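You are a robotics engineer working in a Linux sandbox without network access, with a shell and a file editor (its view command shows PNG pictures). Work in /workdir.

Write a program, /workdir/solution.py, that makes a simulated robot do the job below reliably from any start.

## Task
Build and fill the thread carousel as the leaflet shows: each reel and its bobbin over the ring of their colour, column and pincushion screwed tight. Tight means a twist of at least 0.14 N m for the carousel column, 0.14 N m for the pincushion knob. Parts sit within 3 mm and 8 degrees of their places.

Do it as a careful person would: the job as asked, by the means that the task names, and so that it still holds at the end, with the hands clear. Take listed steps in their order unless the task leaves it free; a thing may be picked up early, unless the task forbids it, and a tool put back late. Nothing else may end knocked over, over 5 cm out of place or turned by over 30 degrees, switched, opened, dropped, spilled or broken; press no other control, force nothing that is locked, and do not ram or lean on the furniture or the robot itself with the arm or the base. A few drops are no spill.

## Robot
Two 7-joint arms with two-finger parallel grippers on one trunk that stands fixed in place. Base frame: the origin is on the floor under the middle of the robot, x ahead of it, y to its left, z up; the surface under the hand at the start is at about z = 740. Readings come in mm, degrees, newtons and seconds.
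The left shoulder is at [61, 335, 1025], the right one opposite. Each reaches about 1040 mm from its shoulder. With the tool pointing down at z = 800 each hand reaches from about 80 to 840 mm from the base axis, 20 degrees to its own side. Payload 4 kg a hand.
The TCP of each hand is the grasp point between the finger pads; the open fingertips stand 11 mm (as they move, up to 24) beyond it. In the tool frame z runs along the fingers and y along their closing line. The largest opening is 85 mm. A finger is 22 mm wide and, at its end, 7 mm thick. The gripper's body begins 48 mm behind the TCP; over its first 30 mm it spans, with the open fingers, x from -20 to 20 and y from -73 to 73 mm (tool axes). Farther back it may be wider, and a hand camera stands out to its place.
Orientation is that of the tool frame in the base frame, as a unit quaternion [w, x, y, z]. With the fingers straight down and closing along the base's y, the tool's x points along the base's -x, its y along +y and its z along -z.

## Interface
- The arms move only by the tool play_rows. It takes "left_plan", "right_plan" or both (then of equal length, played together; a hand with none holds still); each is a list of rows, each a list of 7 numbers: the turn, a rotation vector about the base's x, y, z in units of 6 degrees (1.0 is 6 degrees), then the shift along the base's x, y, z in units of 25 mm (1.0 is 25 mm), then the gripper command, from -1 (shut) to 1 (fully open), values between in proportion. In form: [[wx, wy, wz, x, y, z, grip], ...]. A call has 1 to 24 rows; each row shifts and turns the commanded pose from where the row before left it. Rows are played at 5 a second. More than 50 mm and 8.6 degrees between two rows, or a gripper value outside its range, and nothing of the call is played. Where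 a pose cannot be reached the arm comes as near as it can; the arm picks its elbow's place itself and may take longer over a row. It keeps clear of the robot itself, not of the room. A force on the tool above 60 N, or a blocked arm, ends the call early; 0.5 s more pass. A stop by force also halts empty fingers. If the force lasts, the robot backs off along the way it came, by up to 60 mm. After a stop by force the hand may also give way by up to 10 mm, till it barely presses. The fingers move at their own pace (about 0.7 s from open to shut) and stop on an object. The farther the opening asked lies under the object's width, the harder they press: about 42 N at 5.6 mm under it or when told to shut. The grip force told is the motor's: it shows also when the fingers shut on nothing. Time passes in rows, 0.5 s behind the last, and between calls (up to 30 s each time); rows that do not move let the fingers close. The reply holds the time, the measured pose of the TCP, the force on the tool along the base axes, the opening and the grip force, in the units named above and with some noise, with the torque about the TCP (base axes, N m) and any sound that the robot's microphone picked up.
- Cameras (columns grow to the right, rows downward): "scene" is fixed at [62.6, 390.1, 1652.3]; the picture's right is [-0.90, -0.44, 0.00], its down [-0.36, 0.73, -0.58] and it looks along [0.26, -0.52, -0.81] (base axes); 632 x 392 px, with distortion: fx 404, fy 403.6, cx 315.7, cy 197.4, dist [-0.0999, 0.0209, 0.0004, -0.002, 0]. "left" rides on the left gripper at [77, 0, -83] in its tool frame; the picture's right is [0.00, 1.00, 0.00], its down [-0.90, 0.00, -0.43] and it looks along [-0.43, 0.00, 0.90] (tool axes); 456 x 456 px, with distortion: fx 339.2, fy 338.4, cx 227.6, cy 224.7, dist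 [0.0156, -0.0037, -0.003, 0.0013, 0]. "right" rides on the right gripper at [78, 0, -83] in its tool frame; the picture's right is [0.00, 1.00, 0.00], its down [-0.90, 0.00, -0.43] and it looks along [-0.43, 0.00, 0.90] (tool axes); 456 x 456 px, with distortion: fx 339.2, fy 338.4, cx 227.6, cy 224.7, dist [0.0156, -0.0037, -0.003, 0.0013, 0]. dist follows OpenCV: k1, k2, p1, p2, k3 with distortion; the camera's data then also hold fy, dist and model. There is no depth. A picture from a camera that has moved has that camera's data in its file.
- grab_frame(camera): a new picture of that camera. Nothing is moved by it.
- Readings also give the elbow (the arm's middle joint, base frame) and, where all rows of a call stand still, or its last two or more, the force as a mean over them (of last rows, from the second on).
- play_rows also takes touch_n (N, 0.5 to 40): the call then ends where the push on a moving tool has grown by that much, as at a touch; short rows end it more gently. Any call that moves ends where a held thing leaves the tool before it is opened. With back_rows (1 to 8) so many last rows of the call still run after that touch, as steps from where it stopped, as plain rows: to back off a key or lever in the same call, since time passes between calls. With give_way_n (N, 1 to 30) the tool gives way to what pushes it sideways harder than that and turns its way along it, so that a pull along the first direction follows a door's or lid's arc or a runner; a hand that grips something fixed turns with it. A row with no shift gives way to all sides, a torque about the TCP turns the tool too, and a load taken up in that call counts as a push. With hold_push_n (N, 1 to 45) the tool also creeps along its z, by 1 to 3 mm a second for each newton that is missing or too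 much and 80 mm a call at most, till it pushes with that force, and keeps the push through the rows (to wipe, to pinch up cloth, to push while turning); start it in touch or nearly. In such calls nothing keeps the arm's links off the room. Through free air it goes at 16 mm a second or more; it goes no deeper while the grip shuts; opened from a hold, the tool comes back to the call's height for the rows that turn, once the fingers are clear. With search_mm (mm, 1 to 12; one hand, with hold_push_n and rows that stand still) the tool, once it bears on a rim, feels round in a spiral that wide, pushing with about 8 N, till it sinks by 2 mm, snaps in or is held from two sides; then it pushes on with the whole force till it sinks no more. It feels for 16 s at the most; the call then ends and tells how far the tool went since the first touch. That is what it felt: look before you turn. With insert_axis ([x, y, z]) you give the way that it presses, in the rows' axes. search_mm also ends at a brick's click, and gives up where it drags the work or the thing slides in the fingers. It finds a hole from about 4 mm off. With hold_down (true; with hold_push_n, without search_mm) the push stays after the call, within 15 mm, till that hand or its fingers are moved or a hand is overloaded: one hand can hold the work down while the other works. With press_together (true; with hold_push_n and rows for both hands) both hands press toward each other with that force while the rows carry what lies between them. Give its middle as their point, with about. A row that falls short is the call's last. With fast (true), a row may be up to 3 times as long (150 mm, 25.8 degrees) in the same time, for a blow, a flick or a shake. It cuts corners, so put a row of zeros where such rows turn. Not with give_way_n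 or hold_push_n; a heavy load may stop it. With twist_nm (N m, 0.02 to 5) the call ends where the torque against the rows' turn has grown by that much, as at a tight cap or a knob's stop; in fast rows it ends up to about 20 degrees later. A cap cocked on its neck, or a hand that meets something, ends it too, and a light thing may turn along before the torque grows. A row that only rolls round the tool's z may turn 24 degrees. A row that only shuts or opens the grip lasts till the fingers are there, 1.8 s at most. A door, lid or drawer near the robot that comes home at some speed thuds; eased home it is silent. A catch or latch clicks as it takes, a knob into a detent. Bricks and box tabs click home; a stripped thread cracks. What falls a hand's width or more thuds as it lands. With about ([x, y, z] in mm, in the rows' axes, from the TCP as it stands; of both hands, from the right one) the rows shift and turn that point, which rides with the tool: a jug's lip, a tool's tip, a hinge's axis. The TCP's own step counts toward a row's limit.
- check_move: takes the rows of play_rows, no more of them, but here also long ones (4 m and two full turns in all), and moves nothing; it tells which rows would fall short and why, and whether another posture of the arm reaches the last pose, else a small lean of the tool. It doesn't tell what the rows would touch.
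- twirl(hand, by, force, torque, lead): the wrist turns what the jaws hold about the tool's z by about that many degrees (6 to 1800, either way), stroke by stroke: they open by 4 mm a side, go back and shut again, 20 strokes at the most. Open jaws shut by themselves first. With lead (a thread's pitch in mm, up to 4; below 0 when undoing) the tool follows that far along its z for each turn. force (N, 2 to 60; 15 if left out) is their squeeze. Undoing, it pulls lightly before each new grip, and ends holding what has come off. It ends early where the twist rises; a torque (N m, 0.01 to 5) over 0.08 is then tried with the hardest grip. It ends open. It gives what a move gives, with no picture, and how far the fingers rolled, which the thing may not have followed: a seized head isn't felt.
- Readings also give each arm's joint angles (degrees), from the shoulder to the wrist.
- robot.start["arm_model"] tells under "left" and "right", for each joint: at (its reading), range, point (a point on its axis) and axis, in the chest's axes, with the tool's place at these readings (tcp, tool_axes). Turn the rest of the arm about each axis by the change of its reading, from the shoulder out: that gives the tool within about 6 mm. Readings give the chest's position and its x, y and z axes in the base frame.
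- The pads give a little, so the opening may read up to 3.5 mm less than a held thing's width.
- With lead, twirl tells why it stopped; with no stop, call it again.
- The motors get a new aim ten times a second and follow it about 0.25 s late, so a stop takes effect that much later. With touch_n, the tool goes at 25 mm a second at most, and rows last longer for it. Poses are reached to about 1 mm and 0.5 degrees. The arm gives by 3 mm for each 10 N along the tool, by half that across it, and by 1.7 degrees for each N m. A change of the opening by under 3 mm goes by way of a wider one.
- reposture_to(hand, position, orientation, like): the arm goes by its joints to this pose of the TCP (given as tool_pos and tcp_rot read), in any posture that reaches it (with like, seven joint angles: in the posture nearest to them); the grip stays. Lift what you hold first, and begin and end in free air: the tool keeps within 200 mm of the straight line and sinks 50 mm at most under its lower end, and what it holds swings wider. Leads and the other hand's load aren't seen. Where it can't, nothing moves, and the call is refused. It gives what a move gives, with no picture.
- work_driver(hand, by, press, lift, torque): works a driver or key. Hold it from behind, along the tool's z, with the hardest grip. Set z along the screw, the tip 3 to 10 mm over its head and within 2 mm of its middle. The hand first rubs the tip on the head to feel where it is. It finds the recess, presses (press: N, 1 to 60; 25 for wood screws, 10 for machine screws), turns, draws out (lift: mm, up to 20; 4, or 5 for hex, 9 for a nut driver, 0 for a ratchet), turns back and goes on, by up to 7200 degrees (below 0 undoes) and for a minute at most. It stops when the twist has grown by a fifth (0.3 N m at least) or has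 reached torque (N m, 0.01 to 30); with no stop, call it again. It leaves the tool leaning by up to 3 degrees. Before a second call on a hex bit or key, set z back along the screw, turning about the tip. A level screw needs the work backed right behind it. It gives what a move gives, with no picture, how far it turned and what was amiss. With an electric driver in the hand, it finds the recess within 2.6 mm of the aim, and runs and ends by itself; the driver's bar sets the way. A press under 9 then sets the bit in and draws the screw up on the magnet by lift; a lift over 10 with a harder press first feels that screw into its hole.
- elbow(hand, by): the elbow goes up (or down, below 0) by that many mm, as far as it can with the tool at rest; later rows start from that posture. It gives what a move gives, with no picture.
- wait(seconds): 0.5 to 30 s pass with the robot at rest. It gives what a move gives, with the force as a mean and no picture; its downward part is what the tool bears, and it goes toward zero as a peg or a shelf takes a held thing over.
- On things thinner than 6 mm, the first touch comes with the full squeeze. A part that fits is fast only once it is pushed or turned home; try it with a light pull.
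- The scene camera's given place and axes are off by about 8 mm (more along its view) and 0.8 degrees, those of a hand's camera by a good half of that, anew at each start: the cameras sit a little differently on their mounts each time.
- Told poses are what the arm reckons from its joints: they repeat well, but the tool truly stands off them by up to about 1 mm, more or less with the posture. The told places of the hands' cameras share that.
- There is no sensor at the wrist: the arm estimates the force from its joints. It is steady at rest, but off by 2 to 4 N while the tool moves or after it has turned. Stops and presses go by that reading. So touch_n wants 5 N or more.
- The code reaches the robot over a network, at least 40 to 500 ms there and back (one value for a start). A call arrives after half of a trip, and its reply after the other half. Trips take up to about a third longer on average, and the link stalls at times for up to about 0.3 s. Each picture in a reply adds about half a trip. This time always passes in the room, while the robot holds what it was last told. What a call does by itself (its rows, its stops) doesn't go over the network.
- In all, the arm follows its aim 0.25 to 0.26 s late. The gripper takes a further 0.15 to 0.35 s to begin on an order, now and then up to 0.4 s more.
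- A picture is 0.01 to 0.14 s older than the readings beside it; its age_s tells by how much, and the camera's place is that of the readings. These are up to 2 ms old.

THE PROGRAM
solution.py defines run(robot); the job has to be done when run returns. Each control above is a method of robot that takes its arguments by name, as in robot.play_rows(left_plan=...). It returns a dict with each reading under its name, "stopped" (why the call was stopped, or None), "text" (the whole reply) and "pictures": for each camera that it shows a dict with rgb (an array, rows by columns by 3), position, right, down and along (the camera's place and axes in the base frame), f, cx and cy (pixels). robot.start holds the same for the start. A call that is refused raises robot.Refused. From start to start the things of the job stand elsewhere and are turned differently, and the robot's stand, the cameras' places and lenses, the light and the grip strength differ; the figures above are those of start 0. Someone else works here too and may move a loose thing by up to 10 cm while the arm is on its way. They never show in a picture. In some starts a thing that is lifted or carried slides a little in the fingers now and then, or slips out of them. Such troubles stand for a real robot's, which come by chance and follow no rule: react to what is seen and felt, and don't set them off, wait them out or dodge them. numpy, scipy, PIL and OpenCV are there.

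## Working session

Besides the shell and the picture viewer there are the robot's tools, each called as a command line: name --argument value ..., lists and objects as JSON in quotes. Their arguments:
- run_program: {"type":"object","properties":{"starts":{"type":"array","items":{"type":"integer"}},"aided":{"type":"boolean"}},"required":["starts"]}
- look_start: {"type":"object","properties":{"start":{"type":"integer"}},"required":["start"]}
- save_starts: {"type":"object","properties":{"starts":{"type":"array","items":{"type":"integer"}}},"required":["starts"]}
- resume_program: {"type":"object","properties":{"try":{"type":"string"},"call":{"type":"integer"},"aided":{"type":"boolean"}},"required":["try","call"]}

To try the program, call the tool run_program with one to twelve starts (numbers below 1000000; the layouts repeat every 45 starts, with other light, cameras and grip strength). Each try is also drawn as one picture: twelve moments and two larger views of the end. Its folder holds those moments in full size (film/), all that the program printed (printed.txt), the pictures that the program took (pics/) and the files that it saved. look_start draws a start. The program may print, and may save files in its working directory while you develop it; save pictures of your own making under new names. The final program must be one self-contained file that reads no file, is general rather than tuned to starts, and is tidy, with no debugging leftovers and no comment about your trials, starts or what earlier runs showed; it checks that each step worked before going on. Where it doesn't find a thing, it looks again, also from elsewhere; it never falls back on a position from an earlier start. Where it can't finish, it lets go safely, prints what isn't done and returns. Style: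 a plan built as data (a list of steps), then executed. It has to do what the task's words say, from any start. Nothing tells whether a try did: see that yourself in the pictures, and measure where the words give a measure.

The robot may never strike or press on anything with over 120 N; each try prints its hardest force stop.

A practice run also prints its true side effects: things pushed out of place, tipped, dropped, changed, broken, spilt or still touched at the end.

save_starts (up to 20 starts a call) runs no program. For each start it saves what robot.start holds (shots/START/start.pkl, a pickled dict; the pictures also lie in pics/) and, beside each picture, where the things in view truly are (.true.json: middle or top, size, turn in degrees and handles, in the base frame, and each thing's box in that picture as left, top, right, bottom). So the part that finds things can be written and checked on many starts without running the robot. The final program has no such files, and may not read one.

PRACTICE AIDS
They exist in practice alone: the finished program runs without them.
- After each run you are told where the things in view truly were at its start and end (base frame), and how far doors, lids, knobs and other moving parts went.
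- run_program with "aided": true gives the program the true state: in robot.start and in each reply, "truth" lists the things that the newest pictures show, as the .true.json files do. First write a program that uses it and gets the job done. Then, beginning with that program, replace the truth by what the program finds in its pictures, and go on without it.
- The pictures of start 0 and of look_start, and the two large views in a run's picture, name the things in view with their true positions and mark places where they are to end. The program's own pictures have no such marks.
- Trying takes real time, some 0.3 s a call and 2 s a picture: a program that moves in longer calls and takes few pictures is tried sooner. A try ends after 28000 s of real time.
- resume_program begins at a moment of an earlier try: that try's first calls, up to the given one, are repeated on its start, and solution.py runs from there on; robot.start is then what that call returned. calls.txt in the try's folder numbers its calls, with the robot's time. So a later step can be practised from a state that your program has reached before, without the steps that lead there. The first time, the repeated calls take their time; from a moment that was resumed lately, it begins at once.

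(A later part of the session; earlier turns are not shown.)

```bash
cd /workdir; cat src/d_arm.py src/e_planner.py
```

```text
# ---------------------------------------------------------------- the arms
# A pose is six numbers: the TCP's place, the tool's lean from straight down (a turn about the base's
# x and y), and the compass direction in which its camera stands out.

SHOULDERS = {"left": np.array([61.0, 335, 1025]), "right": np.array([61.0, -335, 1025])}
UPPER_ARM, FOREARM, HAND = 420.8, 314.4, 309.0
SHORTEST, LONGEST = 250.0, 724.0  # from the shoulder to the wrist
DOWN = np.diag([1.0, -1, -1])
RISE = np.array([0, 0, 1.0, 0, 0, 0])
ROLL = np.array([0, 0, 0, 0, 0, 1.0])
WIDE = 85.0


def axes_of(poses):
    return turn(poses[..., 3:] * [1, 1, 0]) @ turn(poses[..., 3:] * UP) @ DOWN


def eye_of(pose):
    return pose[:3] + axes_of(pose) @ CAMERA_PLACE


def pose_of(R, t, hand):
    back = -R[..., 2]
    lean = unit(np.cross(UP, back)) * angle_between(back, UP)[..., None]
    heading = bearing(t + HAND * back - SHOULDERS[hand])
    compass = heading + wrap(bearing((turn(-lean) @ R)[..., 0]) - heading)
    return np.concatenate([t, lean[..., :2], compass[..., None]], -1)


def strain(poses, hand):
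    """A cost that grows as the joints come near their ends, with the elbow up; infinite beyond them."""
    _, y, z = np.moveaxis(axes_of(poses), -1, 0)
    wrist = poses[..., :3] - HAND * z - SHOULDERS[hand]
    span, out, hinge = norm(wrist), unit(wrist), unit(np.cross(UP, wrist))
    along = np.minimum((UPPER_ARM ** 2 - FOREARM ** 2 + span ** 2) / (2 * span), UPPER_ARM)[..., None]
    forearm = wrist - along * out - np.sqrt(UPPER_ARM ** 2 - along ** 2) * np.cross(out, hinge)
    knuckle, bend = unit(np.cross(forearm, z)), angle_between(forearm, z)
    swing = poses[..., 5] - bearing(wrist)
    roll = np.degrees(np.arctan2((np.cross(knuckle, y) * z).sum(-1), -(knuckle * y).sum(-1)))
    roll = np.maximum(abs(swing + wrap(roll - swing)), abs(swing))
    beside = np.maximum(abs(wrist[..., 1] + SHOULDERS[hand][1]) - abs(SHOULDERS[hand][1]), 0)
    from_trunk = np.hypot(norm(wrist[..., ::2]), beside)
    near = np.array([ramp(span, 685, LONGEST), ramp(span, 290, SHORTEST), ramp(bend, 98, 113), ramp(bend, 24, 10),
                     ramp(angle_between(hinge, knuckle), 70, 120), ramp(roll, 115, 160), ramp(from_trunk, 260, 170)])
    return np.where(near.max(0) < 1, 3 * (near ** 2).sum(0) + (roll / 160) ** 2, np.inf)


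def within_reach(poses, hand):
    """The poses, shifted toward or away from the shoulder as far as the arm's length asks."""
    wrist = poses[:, :3] - HAND * axes_of(poses)[..., 2] - SHOULDERS[hand]
    wanted = np.sqrt(np.maximum(np.clip(norm(wrist), SHORTEST, LONGEST) ** 2 - wrist[:, 2] ** 2, 1))
    return poses + np.pad(unit(wrist[:, :2]) * wanted[:, None] - wrist[:, :2], ((0, 0), (0, 4)))


def line(start, goal, step, swing=7.5):
    """Poses on a straight way, the start left out."""
    change = goal - start
    count = int(max(norm(change[:3]) / step, (norm(change[3:5]) + abs(change[5])) / swing)) + 1
    return np.linspace(start, goal, count + 1)[1:]


def through(marks, step):
    """Poses on a way from mark to mark, the first left out."""
    return np.vstack([line(a, b, step) for a, b in zip(marks, marks[1:]) if norm(a - b) > 0.01] or marks[-1:])


class Arm:
    """One arm with its gripper and camera.

    `load` is the thing that it holds, in tool axes, and `source` the grasp by which it takes it.
    """

    def __init__(self, robot, hand):
        self.robot, self.hand = robot, hand
        self.home = np.array([330, 1.5 * SHOULDERS[hand][1], 1040, 0, 0, 0])
        self.opening, self.load, self.source, self.camera = WIDE, None, None, None
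        self.refused = []
        self.read(robot.start)

    def read(self, reply):
        self.R = Rotation.from_quat(np.roll(reply[f"{self.hand}_tcp_rot"], -1)).as_matrix()
        self.t = np.array(reply[f"{self.hand}_tool_pos"], float)
        self.pose = pose_of(self.R, self.t, self.hand)
        self.gap, self.squeeze = reply[f"{self.hand}_finger_gap"], reply[f"{self.hand}_grasp_force"]
        return reply

    @property
    def carried(self):
        return self.load.placed_by(self.R, self.t)

    def holds(self, thing):
        return abs(self.gap - thing.shape.grip[0] + 1) < 4 and self.squeeze > 4

    def pose_for(self, axis, underside):
        """The pose that brings the held thing's underside to a point, with its axis as given."""
        R = aligning(self.carried.axis, axis) @ self.R
        return pose_of(R, underside - R @ self.load.t, self.hand)

    def rows(self, way):
        poses = np.vstack([self.pose, way])
        R = axes_of(poses)
        grip = np.full(len(way), np.clip(2 * self.opening / WIDE - 1, -1, 1))
        return np.c_[turn_of(R[1:] @ R[:-1].transpose(0, 2, 1)) / 6, np.diff(poses[:, :3], axis=0) / 25, grip].tolist()

    def can_follow(self, way):
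        some = np.unique(np.linspace(len(way) - 1, 0, 16).astype(int))
        return "fall short" not in self.robot.check_move(**{f"{self.hand}_plan": self.rows(way[some])})["text"]

    def play(self, way, **options):
        """Follow the poses; tell why the arm stopped, if it did."""
        for first in range(0, len(way), 24):
            reply = self.read(self.robot.play_rows(**{f"{self.hand}_plan": self.rows(way[first:first + 24])},
                                                   **options))
            if self.load and not self.holds(self.load):
                raise Mishap(f"the {self.load} slipped out of the fingers")
            if reply["stopped"]:
                return reply["stopped"]
        return None

    def follow(self, way):
        stopped = self.play(way)
        if stopped or norm(self.t - way[-1, :3]) > 6 or norm(self.pose[3:] - way[-1, 3:]) > 4:
            self.refused.append(way[-1])
            raise Mishap(f"the {self.hand} hand did not get where it should")

    def feel_toward(self, goal, force):
        """Go gently toward a pose; tell whether something was touched on the way."""
        return bool(self.play(line(self.pose, goal, 5), touch_n=force))

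    def press(self, way, force, **options):
        self.play(way, hold_push_n=force, insert_axis=[0, 0, -1], **options)

    def set_fingers(self, opening):
        self.opening = float(np.clip(opening, 0, WIDE))
        self.read(self.robot.play_rows(**{f"{self.hand}_plan": self.rows(self.pose[None])}))

    def open_wide(self):
        if self.opening < WIDE:
            self.set_fingers(WIDE)

    def go_home(self):
        """Take the plain posture, elbow up, clear of the work."""
        self.read(self.robot.reposture_to(hand=self.hand, position=self.home[:3].tolist(), orientation=[0, 1, 0, 0],
                                          like=[0, 25, -20, 85, 10, 72, -20]))

    def look(self):
        view = View(self.robot.grab_frame(camera=self.hand)["pictures"][self.hand], self.t, self.gap)
        return self.develop(view) if self.camera else view

    def develop(self, view):
        error, white = self.camera
        view.mount(error)
        view.read_colours(white)
        return view

    def check_load(self, views):
        """See whether the held thing has slid or swung between the pads, and if so, how it sits now."""
        views, pads = [view.from_tool() for view in views], 12 * UP
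        firm = refine(self.load, views, (), (0.8, 0.5, 0.4, 0.4, 0.8, 3), reaches=(2, 1.5))
        moves = grid(np.arange(-9, 10), [0], np.arange(-8, 15))
        swung = (self.load.seen_from(np.eye(3), pads).placed_by(turn([0, a, 0]), pads) for a in range(-24, 25, 3))
        slid = refine(best_of(best_move(trial, views, (), moves) for trial in swung), views, (),
                      (3, 0.5, 3, 0.4, 5, 3))
        moved = norm(slid.middle - self.load.middle) > 3 or angle_between(slid.axis, self.load.axis) > 5
        if moved and slid.score > max(firm.score + 0.05, SEEN):
            self.load = slid


# ---------------------------------------------------------------- ways to hold things and to get about

PLAY = 8.0  # by how much the fingers open beyond a thing's width
SPINS = np.arange(0, 360, 15.0)
LEANS = (0, 7, 14, 22, 30, 40, 50, 58, 66, 74, 90, 115, 125, 180)
BODY = np.array([[(30, -13, -114), (98, 13, -90)], [(62, -13, -90), (98, 13, -83)],
                 [(-56, -25, -118), (-31, 25, -82)], [(35, -45, -165), (80, 45, -135)]])
Hold = namedtuple("Hold", "cost lean R t")  # the tool's pose in the frame of the thing that it holds
Grasp = namedtuple("Grasp", "cost pose thing")
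Transfer = namedtuple("Transfer", "cost arm pick place")


@functools.lru_cache(None)
def hand_points(gap):
    """Points on the hand and the wrist, in tool axes, and the room that each wants to spare."""
    sets = []
    for (low, high), spare in zip([*gripper_boxes(gap), *BODY], [0, 0, 1, 1, 3] * 2 + [3] + [4] * len(BODY)):
        points = grid(*(np.linspace(a, b, int((b - a) / (5 + 2.5 * spare)) + 2) for a, b in zip(low, high)))
        sets.append((points[((points == low) | (points == high)).any(1)], spare))
    angle, back = grid(np.arange(0, 360, 30), np.arange(100, 370, 18)).T
    sets.append((np.where(back < 250, 38, 46)[:, None] * toward(angle) - back[:, None] * UP, 6))
    return np.vstack([p for p, _ in sets]), np.concatenate([np.full(len(p), spare) for p, spare in sets])


class Space:
    """The room among the things on the bench. Those in `under` may be grazed, like the table."""

    def __init__(self, bench, things, under=()):
        self.bench, self.under = bench, [*bench.mats, *under]
        self.things = [t for t in things if t not in under]
        self.middles = np.array([t.middle for t in self.things])
        self.reaches = np.array([t.size + 25 for t in self.things])

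    def above_ground(self, points):
        return min(points[:, 2].min() - TABLE, *(t.distance(points).min() for t in self.under))

    def room(self, points, spare):
        least = (np.minimum(self.bench.before_leaflet(points) - 5, self.bench.over_mounds(points)) - spare).min()
        near = cdist(self.middles, points) < self.reaches[:, None]
        for i in np.flatnonzero(near.any(1)):
            least = min(least, (self.things[i].distance(points[near[i]]) - spare[near[i]]).min())
        return least

    def clear(self, poses, cloud, margin):
        placed = (cloud[0] @ R.T + pose[:3] for R, pose in zip(axes_of(poses), poses))
        return all(self.room(points, cloud[1]) > margin and self.above_ground(points) > margin for points in placed)

    def crowding(self, pose, thing):
        """A cost for how close the hand comes to other things as it sinks onto this one."""
        width = thing.shape.grip[0]
        points, spare = hand_points(width + PLAY)
        points = (points + (fingertips(width) - fingertips(width + PLAY)) * UP) @ axes_of(pose).T + pose[:3]
        if self.above_ground(points) < 0.5 or thing.distance(points).min() < 0.5:
            return np.inf
        room = min(self.room(points + rise * UP, spare) for rise in (0, 22, 45))
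        return np.inf if room < -3 else max(8 - room, 0) ** 2 / 12 + 4 * max(1.5 - room, 0)


def space_round(bench, thing, without):
    others = bench.besides(without)
    skin = thing.skin
    beneath = skin[skin[:, 2] < skin[:, 2].min() + 1.5] - 3 * UP
    return Space(bench, others, [t for t in others if t.distance(beneath).min() < -0.7])


@functools.lru_cache(None)
def ways_to_hold(kind):
    """The ways for the pads to lie along a thing's axis, the surest first."""
    shape = SHAPES[kind]
    width, low, high = shape.grip
    tip, stretch, found = fingertips(width), np.linspace(low, high, 60)[:, None] * UP, []
    heights = np.linspace(low + 3.7, high - 0.7, int(np.clip((high - low) / 3, 1, 7)))
    for lean in sorted({sign * lean for lean in LEANS for sign in (1, -1)} - {-180}):
        R = turn([0, lean, 0]) @ DOWN
        insets = (2.7,) if abs(wrap(lean, 180)) < 35 else (2.3, 7, 12)
        for height, inset, aside in itertools.product(heights, insets, (0, -4, 4, -7.5, 7.5)):
            t = height * UP - R @ (aside, 0, tip - inset)
            x, _, z = ((stretch - t) @ R).T
            touched = (abs(x) < 10) & (z < tip) & (z > tip - 32)
            share = touched.mean() * (high - low) / min(high - low, 24)
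            if share > 0.2 and shape.bodies[0].distance(hand_points(width + 6)[0] @ R.T + t).min() > 0.5:
                cost = 6 * max(1 - share, 0) ** 2 + (x[touched].mean() / 7) ** 2 + min(abs(lean) / 18, 3) ** 2
                found.append(Hold(cost + 0.01 * (high - height), abs(lean), R, t))
    return sorted(found, key=lambda hold: hold.cost)


def shunned(arm, poses):
    """A cost for poses like those that the arm could not take."""
    return sum(15 * ((norm(poses[:, :2] - pose[:2]) < 40) & (norm(poses[:, 3:] - pose[3:]) < 20))
               for pose in arm.refused)


def best_grasp(arm, choices, hold, spins, rise, bound):
    """The cheapest pose with this hold on one of the choices, each a thing with the space round it."""
    best = Grasp(bound, None, None)
    for thing, space in choices:
        frames = thing.R @ turn(spins[:, None] * UP)
        R, t = frames @ hold.R, thing.t + frames @ hold.t
        tips = t + R[..., 2] * fingertips(thing.shape.grip[0])
        low = tips[:, 2] - abs(R[:, 2, :2]) @ (11, thing.shape.grip[0] / 2 + 10)
        possible = (R[:, 2, 2] < (0.02 if thing.kind == "peg" else -0.26)) & (low > TABLE)
        if not possible.any():
            continue
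        poses = pose_of(R[possible], t[possible], arm.hand)
        costs = np.maximum(strain(poses, arm.hand), strain(poses + rise * RISE, arm.hand)) + shunned(arm, poses)
        costs += (norm(poses[:, 3:5]) / 40) ** 2 + np.minimum(norm(poses[:, 3:] - arm.pose[3:]), 60) / 150
        for cost, pose in sorted(zip(costs, poses), key=lambda option: option[0]):
            if cost >= best.cost:
                break
            best = min(best, Grasp(cost + space.crowding(pose, thing), pose, thing), key=lambda g: g.cost)
    return best


def best_transfer(bench, arms, thing, goals, rise, max_lean, keep_spin=False, in_place_of=None):
    """The cheapest way to take a thing and bring it to one of the goals. `arms` maps each arm to a cost."""
    ends = [thing, thing.about_middle(thing.R @ DOWN, thing.middle)] if thing.shape.reversible else [thing]
    sources = [(end, space_round(bench, end, in_place_of or thing)) for end in ends]
    targets = [(goal, space_round(bench, goal, in_place_of or thing)) for goal in goals]
    level = bearing(np.cross(UP, thing.axis) @ thing.R if thing.tilt > 4 else thing.R[0])
    steps = int(thing.shape.period // 15) if keep_spin else 1
    best = Transfer(60, None, None, None)
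    for hold, arm, first in itertools.product(ways_to_hold(thing.kind), arms, range(steps)):
        left = best.cost - hold.cost - arms[arm]
        if left > 0 and hold.lean <= max_lean:
            spins = SPINS[first::steps] + level
            picks = [best_grasp(arm, [source], hold, sign * spins, 50, left) for source, sign in zip(sources, (1, -1))]
            pick = min(picks, key=lambda grasp: grasp.cost)
            if pick.thing:
                place = best_grasp(arm, targets, hold, spins if keep_spin else SPINS, rise, left - pick.cost)
                if place.thing:
                    best = Transfer(hold.cost + arms[arm] + pick.cost + place.cost, arm, pick, place)
    return best if best.arm else None


def free_spots(bench, thing):
    """Places on flat ground, on and between the mats, with the most room round them."""
    corners = np.vstack([mat.t + grid([-110, 110], [-90, 90], [0]) @ mat.R.T for mat in bench.mats])
    spots = grid(*(np.arange(a, b, 20) for a, b in zip(corners.min(0)[:2], corners.max(0)[:2])), [TABLE + 15])
    spots = spots[[len(bench.floors(spot, thing.size + 20)) == 1 for spot in spots]]
    room = np.min([t.distance(spots) for t in bench.besides(thing)] + [TABLE - bench.mounds[cell_of(spots)]], 0)
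    worth = np.where(room > thing.size + 25, np.minimum(room, 130) - 0.15 * norm(spots - (430, 0, TABLE)), -np.inf)
    chosen = []
    while len(chosen) < 7 and worth.max() > -np.inf:
        chosen.append(spots[worth.argmax()])
        worth[norm(spots - chosen[-1]) < 80] = -np.inf
    return [np.r_[spot[:2], bench.floors(spot, 1)[0]] for spot in chosen]


def viewpoint(space, arm, point, compass, distance, other_eyes):
    """A pose that aims the camera at a point, from about that side and that distance, and not as other eyes do."""
    way = bearing(point - SHOULDERS[arm.hand])
    lean, heading, extra = grid([0, 12, 25, 38, -12, -25], SPINS + compass, [0, 35, 70]).T
    R = turn(-lean[:, None] * toward(way + 90)) @ turn(heading[:, None] * UP) @ DOWN
    eyes = point - (R @ CAMERA_AXES[:, 2]) * (distance + extra)[:, None]
    poses = pose_of(R, eyes - R @ CAMERA_PLACE, arm.hand)
    costs = strain(poses, arm.hand) + shunned(arm, poses) + abs(wrap(heading - compass)) / 25 + abs(lean) / 15
    costs += extra / 30 + 10 * (angle_between(eyes - point, UP) > 45)
    costs += sum(6 * ramp(angle_between(eyes - point, eye - point), 26, 12) for eye in other_eyes)
    for i in np.argsort(costs)[:np.isfinite(costs).sum()]:
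        if space.clear(poses[i:i + 1], hand_points(WIDE), 15):
            return poses[i]
    raise Mishap(f"the {arm.hand} camera cannot be brought over {point[:2].round()}")


def cloud_of(arm):
    """Points on the hand and on what it holds, in tool axes, and the room that each wants to spare."""
    points, spare = hand_points(round(arm.opening))
    if not arm.load:
        return points, spare
    skin = np.vstack([body.skin[0] for body in arm.load.shape.bodies]) @ arm.load.R.T + arm.load.t
    return np.vstack([points, skin]), np.r_[spare, np.zeros(len(skin))]


def raised(pose, height, lean=1):
    return np.r_[pose[:2], height, lean * pose[3:5], pose[5]]


def route(space, arm, goal, possible):
    """The lowest possible way to a pose that has room to spare.

    It leads straight there; or up, across and down; or does so with the tool set upright for the crossing.
    """
    start, cloud = arm.pose, cloud_of(arm)
    heights = np.arange(max(start[2], goal[2]), 1100, 15)
    leaning = [[start, goal]] + [[raised(start, z), raised(goal, z)] for z in heights]
    upright = [[start + lift * RISE, raised(start, z, 0), raised(goal, z, 0), goal + lift * RISE]
               for lift in (20, 50, 90) for z in heights]
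    for crossings in (leaning, upright):
        for marks in crossings:
            if space.clear(within_reach(np.vstack([marks[0], through(marks, 15)]), arm.hand), cloud, 14):
                way = through([start, *marks, goal], 30 if arm.load else 42)
                way = np.vstack([within_reach(way, arm.hand)[:-1], goal])
                if possible(way):
                    return way
                break
    arm.refused.append(goal)
    raise Mishap(f"there is no way for the {arm.hand} hand to {goal[:3].round()}")
```

```bash
cd /workdir; sed -n 1,270p src/f_job.py
```

```text
# ---------------------------------------------------------------- the job

TWIST = 0.28  # N m, for the column and the knob
PITCH = 1.25
ATTEMPTS = 14
AIMS = np.vstack([np.zeros((2, 3)), 1.3 * toward(np.arange(6) * 60), 2.6 * toward(np.arange(8) * 45)])  # round a hole
RIDERS = {"foot": (), "large tier": ("peg", "reel", "bobbin"), "small tier": ("thimble",)}  # what spins with each


class Step(namedtuple("Step", "kind label base seat entry twist", defaults=[0])):
    """Fit a part to its `base`: its underside ends at `seat`, in the base's frame, and meets it `entry` higher."""

    @property
    def name(self):
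        return f"{self.label} {self.kind}".strip()

    @property
    def home(self):
        """How far over its seat the part may stop and yet be rightly in."""
        return 8.5 if self.twist else 0.7 if self.kind == "peg" else 2.5

    @property
    def colour(self):
        return self.label if SHAPES[self.kind].paint == "own" else None


def make_plan():
    """The leaflet's steps, in their order. The foot stays where it stands."""
    return [Step("washer", "", "foot", 20 * UP, 48),
            Step("large tier", "", "foot", 24.6 * UP, 43.4),
            Step("column", "", "foot", 56 * UP, 12, TWIST),
            *(Step("peg", colour, "large tier", RING_RADIUS * toward(90 * k) + 3.4 * UP, 10.6)
              for k, colour in enumerate(COLOURS)),
            *(Step("reel", colour, f"{colour} peg", 10.6 * UP, 73.4) for colour in COLOURS),
            *(Step("bobbin", colour, f"{colour} peg", 64.6 * UP, 19.4) for colour in COLOURS),
            Step("small tier", "", "column", 73.7 * UP, 44.3),
            Step("knob", "", "small tier", 33 * UP, 11.5, TWIST),
            *(Step("thimble", label, "small tier", (STUD_RADIUS + 0.7) * toward(120 * k) + 8 * UP, 15)
              for k, label in enumerate(("first", "second", "third")))]


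def ready_pose(grasp):
    """The pose over a grasp in which the fingertips are well clear of the thing."""
    return grasp.pose + (grasp.thing.skin[:, 2].max() + 22 - grasp.pose[2] - 24 * axes_of(grasp.pose)[2, 2]) * RISE


def sight_gap(transfer, step):
    """How far over its base the held thing must hover for the camera to see past it; 0 if it never can."""
    pose, goal = transfer.place.pose, transfer.place.thing
    eye, radius = eye_of(pose) - goal.t, goal.shape.radius
    gap = 10 + (radius + (9 if "peg" in step.base else 3)) * eye[2] / max(norm(eye[:2]) - radius, 1)
    return gap if gap < 95 and norm(pose[3:5]) < 35 else 0


class Job:
    def __init__(self, robot):
        self.robot, self.bench = robot, Bench()
        self.arms = [Arm(robot, "right"), Arm(robot, "left")]
        self.troubles = (Mishap, robot.Refused)
        self.rows = [(235, -8), (385, -8), (525, -8), (555, -26)]  # a hand's x and lean as it surveys the table
        self.mounted = {}
        self.carousel_in_doubt = False
        self.slants = itertools.cycle((0, 35, -35))  # so that a search does not repeat the views of the last

    # ------------------------------------------------------------ getting about

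    @property
    def space(self):
        return Space(self.bench, self.bench.things)

    def travel(self, arm, pose):
        """Bring a hand to a pose through free air, with the other hand out of its way."""
        for other in self.arms:
            if other is not arm:
                self.park(other)
        arm.follow(route(self.space, arm, pose, arm.can_follow))

    def park(self, arm):
        if norm(arm.pose - arm.home) > 20:
            arm.play(route(self.space, arm, arm.home, lambda way: True))
            arm.go_home()

    def look_at(self, arm, point, compass, distance, other_eyes=()):
        self.travel(arm, viewpoint(self.space, arm, point, compass, distance, other_eyes))
        arm.open_wide()
        return arm.look()

    def look_round(self, point, sides, distance):
        """Views of a point from the nearer hand; `sides` count from the way in which that arm reaches out."""
        arm, views = min(self.arms, key=lambda a: abs(norm((point - SHOULDERS[a.hand])[:2]) - 400)), []
        for side in sides:
            compass = bearing(point - SHOULDERS[arm.hand]) + side
            views.append(self.look_at(arm, point, compass, distance, [view.eye for view in views]))
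        return views

    # ------------------------------------------------------------ finding things

    def sweep(self, arm, rows, shift=0):
        """Views from above of the arm's half of the table."""
        views, columns = [], np.sign(arm.home[1]) * np.array([390, 130])
        arm.open_wide()
        for k, (x, lean) in enumerate(rows):
            for y in columns[::(-1) ** k]:
                arm.play(line(arm.pose, np.array([min(x + shift, self.rows[-1][0]), y + shift, 977, 0, lean, 0]), 42))
                views.append(arm.look())
        return views

    def look_all_over(self, shift):
        views = []
        for arm in self.arms:
            self.park(arm)
        for arm in self.arms:
            views += self.sweep(arm, self.rows, shift)
            arm.play(line(arm.pose, arm.home, 42))
        return views

    def survey(self):
        """Calibrate the cameras and find all that stands on the table."""
        views = []
        for arm in self.arms:
            arm.go_home()
        for arm in self.arms:
            seen = self.sweep(arm, self.rows[:3])
            arm.camera = calibrate(seen)
            views += [arm.develop(view) for view in seen]
            for patch in teal_patches(views)[:1]:
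                far = max(patch[:, 0].max() - 25, patch[:, 0].min() + 225)
                self.rows[3] = (np.clip(far, 555, 715), self.rows[3][1])
            views += self.sweep(arm, self.rows[3:])
            arm.play(line(arm.pose, arm.home, 42))
        self.bench = read_bench(views)
        if sum((thing.kind, thing.colour) in LOOSE for thing in self.bench.things) < len(LOOSE):
            self.bench = read_bench(views + self.look_all_over(55))
        self.mounted["foot"] = self.part("foot")
        if self.mounted["foot"] not in self.bench.things:
            self.search(self.mounted["foot"])

    def part(self, kind, colour=None):
        """A loose part of this kind, the nearest to the table's middle. It may yet have to be found."""
        unseen = Thing(kind, colour, np.eye(3), (450, 0, TABLE))
        loose = [t for t in self.bench.of_kind(kind, colour) if t not in self.mounted.values()]
        return min(loose, key=lambda t: norm(t.t - unseen.t), default=unseen)

    def search(self, thing, step=None):
        """Look for a thing round where it was last known to be, and then all over the table."""
        bench, spot, slant = self.bench, np.r_[thing.middle[:2], TABLE + 15], next(self.slants)
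        views = self.look_round(spot, (slant - 70, slant + 70), 270)
        found = [self.threaded(thing, step, views, step.entry) if step else thing.at(thing.R, thing.t, 0)]
        if best_of(found).score < SURE:
            found += find_loose(bench, thing, views, Plan(views, TABLE + 16, bench.things))
        if best_of(found).score < SURE:
            found += find_fallen(bench, thing, views)
        found = second_look(bench, thing, found, views)
        if found.score < DOUBTFUL:
            views = self.look_all_over(slant)
            far = find_loose(bench, thing, views, Plan(views, TABLE + 16, bench.things))
            found = best_of([found, second_look(bench, thing, far or [found], views)])
        if found.score < SEEN:
            bench.widen()
            raise Mishap(f"the {thing} is not to be found")
        thing.take_pose(found)
        bench.things.append(thing)

    def threaded(self, thing, step, views, highest):
        """The best match for a thing that is on its base: at its seat, or stuck above it up to some height."""
        seat, others = self.seat(step), self.bench.besides(thing)
        if thing.kind == "peg":
            return best_lean(seat, seat.t, views, others)

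        def match(span, heights):
            trial = best_move(seat, views, others, grid(*[np.arange(-span, span + 1)] * 2, heights), plain=True)
            return refine(best_spin(trial, views, others), views, others, (1, 1, 0.3, 1, 1, 5))

        seated = match(4, [0])
        stuck = match(2, np.arange(4, highest + 2)) if highest > step.home else seated
        return stuck if stuck.score > seated.score + 0.1 else seated

    def update(self, thing, step, views, span):
        """Correct a thing's pose from close views, the last of which must still show it."""
        bench, others = self.bench, self.bench.besides(thing)
        slack = ON_LEVEL if abs(wrap(thing.tilt, 90)) < 0.3 else (3, 3, 0.5, 1, 1, 10)
        found = [track(thing, views, others, span, slack)]
        if thing.kind != "peg" or thing.tilt > 20:
            found = [bench.settle(found[0], thing), locate(bench, thing, thing.middle, views, span, keep=5)]
        if norm((thing.t - self.seat(step).t)[:2]) < 20:
            found.append(self.threaded(thing, step, views, step.entry))
        found = second_look(bench, thing, found, views)
        if found.score < SEEN or score(found, views[-1:], others) < SEEN - 0.1:
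            bench.things.remove(thing)
            raise Mishap(f"the {thing} is not where it was")
        thing.take_pose(found)

    @property
    def disc(self):
        """The part by which the carousel's place and turn are best told."""
        return self.mounted.get("large tier", self.mounted["foot"])

    def riders(self, tier):
        return [thing for thing in self.mounted.values() if thing.kind in RIDERS[tier.kind]]

    def follow_tier(self, tier, views, start, angles, least):
        """Give the foot or a tier its new place and turn, and all that goes with it; tell whether it was seen."""
        riders = self.riders(tier)
        found = track_spin(tier, riders, views, self.bench.besides(tier, *riders), start, angles)
        if found.score < least:
            return False
        for thing in self.mounted.values():
            if thing in riders:
                thing.take_pose(carried_along(thing, tier, found))
            elif tier is self.disc and thing is not tier:
                thing.take_pose(thing.at(thing.R, thing.t + (found.t - tier.t) * [1, 1, 0]))
        tier.take_pose(carried_along(tier, tier, found))
        return True

    def follow_carousel(self, views, step):
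        """Bring the carousel, and above all the base of this step, up to date; tell whether it is where it was."""
        base, disc = self.mounted[step.base], self.disc
        start = best_move(disc, views, self.bench.besides(disc), level_moves(8, 0.7))
        seen = self.follow_tier(disc, views, start, np.arange(-21, 21.1, 1.75), SEEN - 0.05)
        others = self.bench.besides(base)
        if base.kind == "small tier":
            start = best_move(base, views, others, level_moves(3, 0.5))
            return self.follow_tier(base, views, start, np.arange(-60, 60, 4), SEEN - 0.05) or seen
        if base.kind in ("peg", "column"):
            found = (best_lean(base, base.t, views, others) if base.kind == "peg"
                     else track(base, views, others, 3, (1, 1, 0.1, 0.3, 0.3, 8)))
            if found.score > SEEN - 0.1:
                base.take_pose(found)
        return seen

    def insist_on_base(self, views, step):
        if not self.follow_carousel(views, step):
            self.carousel_in_doubt = True
            raise Mishap("the carousel is not where it was")

    def find_carousel(self):
        """Find the carousel anew, after it may have been shifted or spun."""
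        disc, upper = self.disc, self.mounted.get("small tier")
        views = self.look_round(disc.t, np.add((-60, 60), next(self.slants)), 320)
        others = self.bench.besides(*self.mounted.values())
        start = best_of(best_move(disc.at(disc.R, disc.t + shift), views, others, level_moves(20, 2), plain=True)
                        for shift in level_moves(120, 40))
        if not self.follow_tier(disc, views, start, np.arange(-180, 180, 3), SEEN - 0.1):
            raise Mishap("the carousel is not to be found")
        if upper:
            self.follow_tier(upper, views, upper, np.arange(-60, 60, 4), SEEN - 0.1)
        self.carousel_in_doubt = False

    # ------------------------------------------------------------ planning a step

    def seat(self, step):
        """The step's part as it should sit; the small tier with a stud toward the yellow ring."""
        base = self.mounted[step.base]
        spin = bearing(self.mounted["yellow peg"].t - base.t) if step.kind == "small tier" else 0
        return Thing(step.kind, step.colour, turn(spin * UP), base.t + base.R @ step.seat)

    def over_seat(self, thing, step):
        """How far over its seat a thing stands; infinite unless it is upright and in line with the seat."""
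        offset = thing.t - self.seat(step).t
        return offset[2] if norm(offset[:2]) < 5 and thing.tilt < 7 and offset[2] > -4 else np.inf

    def choose(self, thing, step, arm=None):
        """How to bring a thing straight to its seat, or else to a free spot from where that can be done."""
        arms = {a: 0 if arm in (a, None) else 4 for a in self.arms}
        max_lean = 0 if step.twist else 90 if step.kind == "peg" else 30

        def onward(source, arms):
            return best_transfer(self.bench, arms, source, [self.seat(step)], step.entry + 10, max_lean,
```

```bash
cd /workdir; sed -n 270,521p src/f_job.py
```

```text
            return best_transfer(self.bench, arms, source, [self.seat(step)], step.entry + 10, max_lean,
                                 step.kind == "small tier", thing)

        direct = None if step.twist and thing.tilt > 7 else onward(thing, arms)
        if direct and direct.cost < 25:
            return direct, True
        spots = free_spots(self.bench, thing)
        upright = [thing.at(np.eye(3), spot) for spot in spots if step.kind != "peg"]
        goals = [goal for goal in upright if onward(goal, dict.fromkeys(self.arms, 0))]
        staged = goals and best_transfer(self.bench, arms, thing, goals, 30, 74)
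        if direct and not (staged and staged.cost < direct.cost):
            return direct, True
        if not staged:
            tipped = [resting(thing, tilted(direction, share * thing.shape.safe_tilt), goal.t, goal.t[2])
                      for goal in goals[:3] for direction in (0, 90, 180, 270) for share in (0.5, 1)]
            staged = best_transfer(self.bench, arms, thing, tipped, 30, 90)
        if not staged and thing.shape.can_lie:
            lying = [pose for spot in spots[:4] for pose in rest_poses(thing, spot, [spot[2]], [90])
                     if abs(pose.axis[1]) > 0.95]
            staged = best_transfer(self.bench, arms, thing, lying, 30, 180)
        if not staged:
            self.bench.widen()
            self.bench.things.remove(thing)
            raise Mishap(f"there is no way to take the {thing}")
        return staged, False

    def size_up(self, thing, step):
        """Look closely at a thing, till a hand stands ready over it with a way to take it that still holds."""
        transfer, direct = self.choose(thing, step)
        arm, views = None, []
        for _ in range(5):
            ready = ready_pose(transfer.pick)
            if transfer.arm is not arm:
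                arm, compass = transfer.arm, transfer.pick.pose[5]
                if direct and not sight_gap(transfer, step):
                    mouth = self.seat(step).t + step.entry * UP
                    self.insist_on_base([self.look_at(arm, mouth, transfer.place.pose[5] + side, 160)
                                         for side in (60, 0)], step)
                compass += 70 if compass < bearing(thing.t - SHOULDERS[arm.hand]) else -70
                views = [self.look_at(arm, thing.middle, compass, 150 + thing.size, [eye_of(ready)])]
            else:
                if not self.space.clear(ready[None], cloud_of(arm), 6):
                    arm.set_fingers(thing.shape.grip[0] + PLAY)
                self.travel(arm, ready)
                views.append(arm.look())
            self.update(thing, step, views[-3:], 18 if len(views) == 1 else 5)
            transfer, direct = self.choose(thing, step, arm)
            if len(views) > 1 and transfer.arm is arm and norm(ready_pose(transfer.pick) - arm.pose) < 25:
                break
        return transfer, direct

    # ------------------------------------------------------------ handling things

    def grip(self, thing, transfer):
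        arm, grasp = transfer.arm, transfer.pick
        width, ready = thing.shape.grip[0], ready_pose(grasp)
        arm.set_fingers(width + PLAY)
        if norm(ready - arm.pose) > 25:
            self.travel(arm, ready)
        arm.source = grasp
        arm.follow(line(arm.pose, ready - 14 * RISE, 8))
        if arm.feel_toward(grasp.pose, 7) and arm.t[2] - grasp.pose[2] > 2:
            raise Mishap(f"the fingers met something on the way to the {thing}")
        arm.set_fingers(width - (6 if thing.kind == "thimble" else 14))
        if not arm.holds(thing):
            raise Mishap(f"the fingers missed the {thing}")
        load = grasp.thing.seen_from(arm.R, arm.t)
        arm.load = load.about_middle(aligning(load.axis, load.axis * [1, 0, 1]) @ load.R, load.middle * [1, 0, 1])
        self.bench.things.remove(thing)

    def take_aim(self, transfer, step, check_load):
        """Hover over the seat; look at the held thing and, from two sides, at what it goes onto."""
        arm, seat, gap = transfer.arm, self.seat(step).t, sight_gap(transfer, step)
        hover = transfer.place.pose + np.r_[seat - transfer.place.thing.t + (step.entry + (gap or 15)) * UP, 0, 0, 0]
        turns = turn(np.array([[55], [-55], [35], [-35]]) * UP)
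        aside = pose_of(turns @ axes_of(hover), seat + turns @ (hover[:3] - seat), arm.hand)
        costs = strain(aside, arm.hand) + shunned(arm, aside) + (aside[:, 5] - hover[5]) ** 2 / 1e4 + [0, 0, 1, 1]
        costs += [0 if self.space.clear(pose[None], cloud_of(arm), 4) else np.inf for pose in aside]
        views = []
        for pose in [aside[costs.argmin()], hover] if gap and costs.min() < 4 else [hover]:
            self.travel(arm, within_reach(pose[None], arm.hand)[0])
            views.append(arm.look())
        if check_load:
            arm.check_load(views)
        for view in views:
            view.load = arm.load.placed_by(view.tool_R, view.tool_t)
        if gap:
            self.insist_on_base(views, step)

    def insert(self, arm, step, aim):
        """Lower the held thing gently onto its base, setting a leaning peg upright; tell whether it went on."""
        base, seat = self.mounted[step.base], self.seat(step).t + aim
        mouth = base.t + base.R @ (step.seat + step.entry * UP) + aim
        arm.follow(line(arm.pose, arm.pose_for(UP, mouth + 12 * UP), 10))
        marks = [mouth + 3 * UP, mouth - 7 * UP, seat + max(step.entry - 15, 0) * UP, seat - 3 * UP]
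        arm.play(through([arm.pose, *(arm.pose_for(UP, mark) for mark in marks)], 5), touch_n=6)
        for _ in range(3):
            offset = arm.carried.t - seat
            if offset[2] > step.home:
                centred = arm.pose - np.r_[offset[:2], 0, 0, 0, 0] * (offset[2] < step.entry - 5)
                arm.press(np.linspace(arm.pose, centred, 10), 8)
            if arm.carried.t[2] - seat[2] > offset[2] - 2:
                break
        return arm.carried.t[2] - seat[2] < np.clip(step.entry / 2 - 1.5, step.home, 15)

    def catch_thread(self, arm):
        """Give the held thing its first turn, pressing; tell whether it then stands a light pull."""
        arm.press(np.tile(arm.pose, (4, 1)), 5)
        arm.press(line(arm.pose, arm.pose - 80 * ROLL, 5, 10), 5)
        height = arm.t[2]
        arm.play(line(arm.pose, arm.pose + 7 * RISE, 1.5), touch_n=14)
        if arm.t[2] > height + 1.5:
            return False
        arm.press(np.tile(arm.pose, (4, 1)), 2)
        return True

    def fit(self, transfer, step):
        arm = transfer.arm
        for k, aim in enumerate(AIMS):
            self.take_aim(transfer, step, check_load=step.kind != "peg" or k == 4)
            if self.insert(arm, step, aim) and (not step.twist or self.catch_thread(arm)):
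                return
            arm.play(line(arm.pose, arm.pose + 15 * RISE, 5))
        raise Mishap(f"the {step.name} does not go on")

    def screw(self, arm, step):
        """Screw the held thing down; tell whether it stood up to the twist, also when tried once more."""
        for _ in range(7):
            reply = arm.read(self.robot.twirl(hand=arm.hand, by=1800, force=25, torque=step.twist, lead=PITCH))
            if "torque asked for" in (reply["stopped"] or "") and abs(reply["fingers rolled"]) < 30:
                return True
            if arm.gap < arm.load.shape.grip[0] - 8:
                raise Mishap(f"the {step.name} came off")
        return False

    def set_down(self, transfer):
        arm, goal = transfer.arm, transfer.place.thing
        self.travel(arm, transfer.place.pose + 30 * RISE)
        arm.check_load([arm.look()])
        arm.follow(line(arm.pose, arm.pose_for(goal.axis, goal.t + 10 * UP), 8))
        arm.feel_toward(arm.pose_for(goal.axis, goal.t - 4 * UP), 5)

    def let_go(self, arm, thing):
        thing.take_pose(arm.carried)
        self.bench.things.append(thing)
        arm.load = arm.source = None
        arm.set_fingers(thing.shape.grip[0] + PLAY)
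        arm.play(within_reach(line(arm.pose, ready_pose(Grasp(0, arm.pose, thing)), 10), arm.hand))

    def is_seated(self, arm, thing, step):
        """Look whether a thing sits where it should."""
        views = [arm.look()]
        self.follow_carousel(views, step)
        found = self.threaded(thing, step, views, step.entry if step.twist else thing.t[2] - self.seat(step).t[2])
        thing.take_pose(found)
        self.carousel_in_doubt = found.score < SEEN
        return found.score > SEEN and self.over_seat(found, step) < 2.5

    def recover(self, thing):
        """Put back what a hand still holds, and take the hands away."""
        for arm in self.arms:
            if arm.source:
                arm.set_fingers(arm.opening)
                if arm.load and arm.holds(thing):
                    self.put_back(arm, thing)
                else:
                    if arm.load:
                        thing.take_pose(arm.carried)
                    arm.load = arm.source = None
                    arm.set_fingers(max(arm.gap, thing.shape.grip[0]) + PLAY)
                    arm.play(within_reach(line(arm.pose, arm.pose + 40 * RISE, 10), arm.hand))
            self.park(arm)

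    def put_back(self, arm, thing):
        try:
            self.travel(arm, ready_pose(arm.source))
            goal = arm.source.pose - 3 * RISE
        except self.troubles:
            goal = arm.pose + (TABLE - arm.t[2]) * RISE
        if not arm.holds(thing):
            raise Mishap(f"the {thing} slipped out of the fingers")
        arm.feel_toward(goal, 6)
        if norm(arm.t - arm.source.pose[:3]) < 4:
            arm.load = arm.source.thing.seen_from(arm.R, arm.t)
        self.let_go(arm, thing)

    # ------------------------------------------------------------ the steps

    def attempt(self, thing, step):
        """Bring a thing one move nearer to its seat; tell whether it sits there now."""
        if self.carousel_in_doubt:
            self.find_carousel()
        if thing not in self.bench.things:
            self.search(thing, step)
        transfer, direct = self.size_up(thing, step)
        arm, height = transfer.arm, self.over_seat(thing, step)
        if height < 2.5 and not step.twist:
            return True
        self.grip(thing, transfer)
        if not (step.twist and direct and height < 8):
            if arm.feel_toward(arm.pose + 20 * RISE, 14):
                raise Mishap(f"the {thing} does not come up")
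            if not direct:
                self.set_down(transfer)
                self.let_go(arm, thing)
                return False
            self.fit(transfer, step)
        tight = not step.twist or self.screw(arm, step)
        self.let_go(arm, thing)
        return self.is_seated(arm, thing, step) and tight

    def carry_out(self, step, thing):
        troubled, self.bench.leeway = False, 0
        for _ in range(ATTEMPTS):
            try:
                if troubled:
                    self.recover(thing)
                troubled = False
                if self.attempt(thing, step):
                    self.mounted[step.name] = thing
                    return
            except self.troubles as trouble:
                print(f"{step.name}: {trouble}")
                troubled = True
        self.recover(thing)
        raise Mishap(f"the {step.name} could not be fitted")

    def review(self, plan):
        """Look the carousel over; return the steps, with their things, whose parts do not show in their places."""
        views = self.look_round(self.disc.t + 80 * UP, (-100, 0, 100), 260)
        self.follow_carousel(views, plan[-1])
        outer = [(step, self.mounted[step.name]) for step in plan if step.kind in ("reel", "bobbin", "thimble")]
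        return [(step, thing) for step, thing in outer
                if best_move(thing, views, self.bench.besides(thing), level_moves(2, 1)).score < SEEN]


def run(robot):
    job, plan = Job(robot), make_plan()
    try:
        job.survey()
        for step in plan:
            job.carry_out(step, job.part(step.kind, step.colour))
        for step, thing in job.review(plan):
            del job.mounted[step.name]
            job.carry_out(step, thing)
    except job.troubles as trouble:
        print(f"Stopped: {trouble}.")
    for arm in job.arms:
        with contextlib.suppress(*job.troubles):
            job.park(arm)
    missing = [step.name for step in plan if step.name not in job.mounted]
    print("Not done: " + ", ".join(missing) if missing else "The carousel is built and filled.")
```

```bash
cd /workdir; cat tmp/lg.py tmp/v.py; grep -n "==\|DROP\|!" runs/025_start229/log.txt | cut -c1-200
```

```text
"""lg.py rundir from to [a]: compact log between call numbers; a = all calls"""
import sys,re
d,a,b=sys.argv[1],int(sys.argv[2]),int(sys.argv[3]); n=0; al=len(sys.argv)>4
for l in open(f'/workdir/runs/{d}/log.txt'):
    m=re.match(r'    #(\d+)',l)
    if m: n=int(m[1])
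    if a<=n<=b:
        if m and not al and not re.search(r"stopped|check|touch_n|hold_push|twirl",l): continue
        l=re.sub(r"\s+"," ",l.replace(", 'insert_axis': [0, 0, -1]",'').replace('play_ ','').replace('-> None','')).replace('. ',' ').replace('(1 is at the shoulder)','').replace('[ ','[').replace("'",'')
        l=re.sub(r'^ choose \(<[^>]*>[^)]*\)',' choose',l); l=re.sub(r'cpu 0\.\d','',l); l=re.sub(r'(grip \(<[^>]*>), \[.*\]\)',r'\1)',l); l=re.sub(r' Tz \S+','',l)
        print(l[:230])
"""v.py rundir n[:half[:cx:cy]] ... : pictures with the state's outlines (state of the NEXT picture if n is followed by +)"""
exec(open('/workdir/tmp/dev.py').read())
def loadpic(d,n):
    r=pickle.load(open(f'{d}/{n}.pkl','rb')); (h,p),=r['pictures'].items(); st=r['state']; k=int(h=='left')
    v=View(p,r['last'][h+'_tool_pos'],r['last'][h+'_finger_gap']); v.hand=h; v.n=n; v.truth=r['truth']
    if st['cams'][k]: v.mount(st['cams'][k][0]); v.read_colours(st['cams'][k][1])
    v.things=[Thing(*t) for t in st['things']]; v.mounted={a:v.things[i] for a,i in st['mounted'].items()}; v.mats=[Thing(*t) for t in st['mats']]
    v.load=st['loads'][k] and Thing(*st['loads'][k]).placed_by(v.tool_R,v.tool_t); return v
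def draw(v,things,half=228,c=(228,228),size=456):
    k=size/2/half; c=np.array(c,float)
    im=cv2.warpAffine(v.rgb[:,:,::-1].astype(np.uint8),np.array([[k,0,(half-c[0])*k],[0,k,(half-c[1])*k]]),(size,size),flags=cv2.INTER_CUBIC)
    for t in things:
        for u in outline(t,v,[o for o in things+v.things if norm(o.t-t.t)>8]).pixels: cv2.circle(im,tuple(np.round((u-c+half)*k).astype(int)),0,(255,0,255),-1)
    cv2.putText(im,str(v.n),(2,14),0,.5,(0,255,255)); return im
if __name__=='__main__' and sys.argv[0].endswith('/v.py'):
    ims=[]
    for a in sys.argv[2:]:
        bare=a.endswith('b'); a=[int(x) for x in a.rstrip('b').split(':')]; v=loadpic(sys.argv[1],a[0])
        ims.append(draw(v,[] if bare else v.things+[v.load]*bool(v.load),*(a[1:2]),*([a[2:]] if a[2:] else [])))
    sheet(ims,min(3,len(ims)))
43:== washer after call 36 at 66s
49:  ! update (<washer [ 705.9 -171.   740. ] tilt 0.0 s 1.17>, washer, (v39, v42), 5) Mishap('the washer is not where it was')
70:  DROP washer [574.5 -95.1 853.3]
107:== large tier after call 99 at 216s
135:== column after call 126 at 268s
171:== green peg after call 157 at 483s
240:== blue peg after call 233 at 613s
269:== red peg after call 260 at 668s
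285:  DROP peg [ 575.9 -205.4  858.4]
350:== yellow peg after call 343 at 854s
376:== green reel after call 367 at 892s
396:  DROP green reel [555.5  26.9 910.4]
398:  ! insert (right, green reel, [0. 0. 0.]) Mishap('drop')
459:== blue reel after call 446 at 1058s
475:  DROP blue reel [489.9  82.4 938.9]
511:== red reel after call 495 at 1154s
539:== yellow reel after call 520 at 1203s
566:== green bobbin after call 544 at 1250s
594:== blue bobbin after call 569 at 1298s
613:  DROP blue bobbin [493.   79.7 898.1]
622:  ! search (<blue bobbin [493.   79.7 892.2] tilt 0.2 s 1.09>, blue bobbin) Mishap('the left hand did not get where it should')
658:== red bobbin after call 648 at 1460s
676:  DROP red bobbin [432.7  16.2 898.6]
700:== yellow bobbin after call 690 at 1555s
751:== small tier after call 736 at 1635s
770:  DROP small tier [562.3 179.8 944. ]
807:== knob after call 794 at 1738s
825:  DROP knob [449.2  87.7 908. ]
878:== first thimble after call 860 at 2064s
894:  DROP thimble [ 538.  -208.5  960.3]
951:== second thimble after call 927 at 2215s
979:== third thimble after call 950 at 2263s
```

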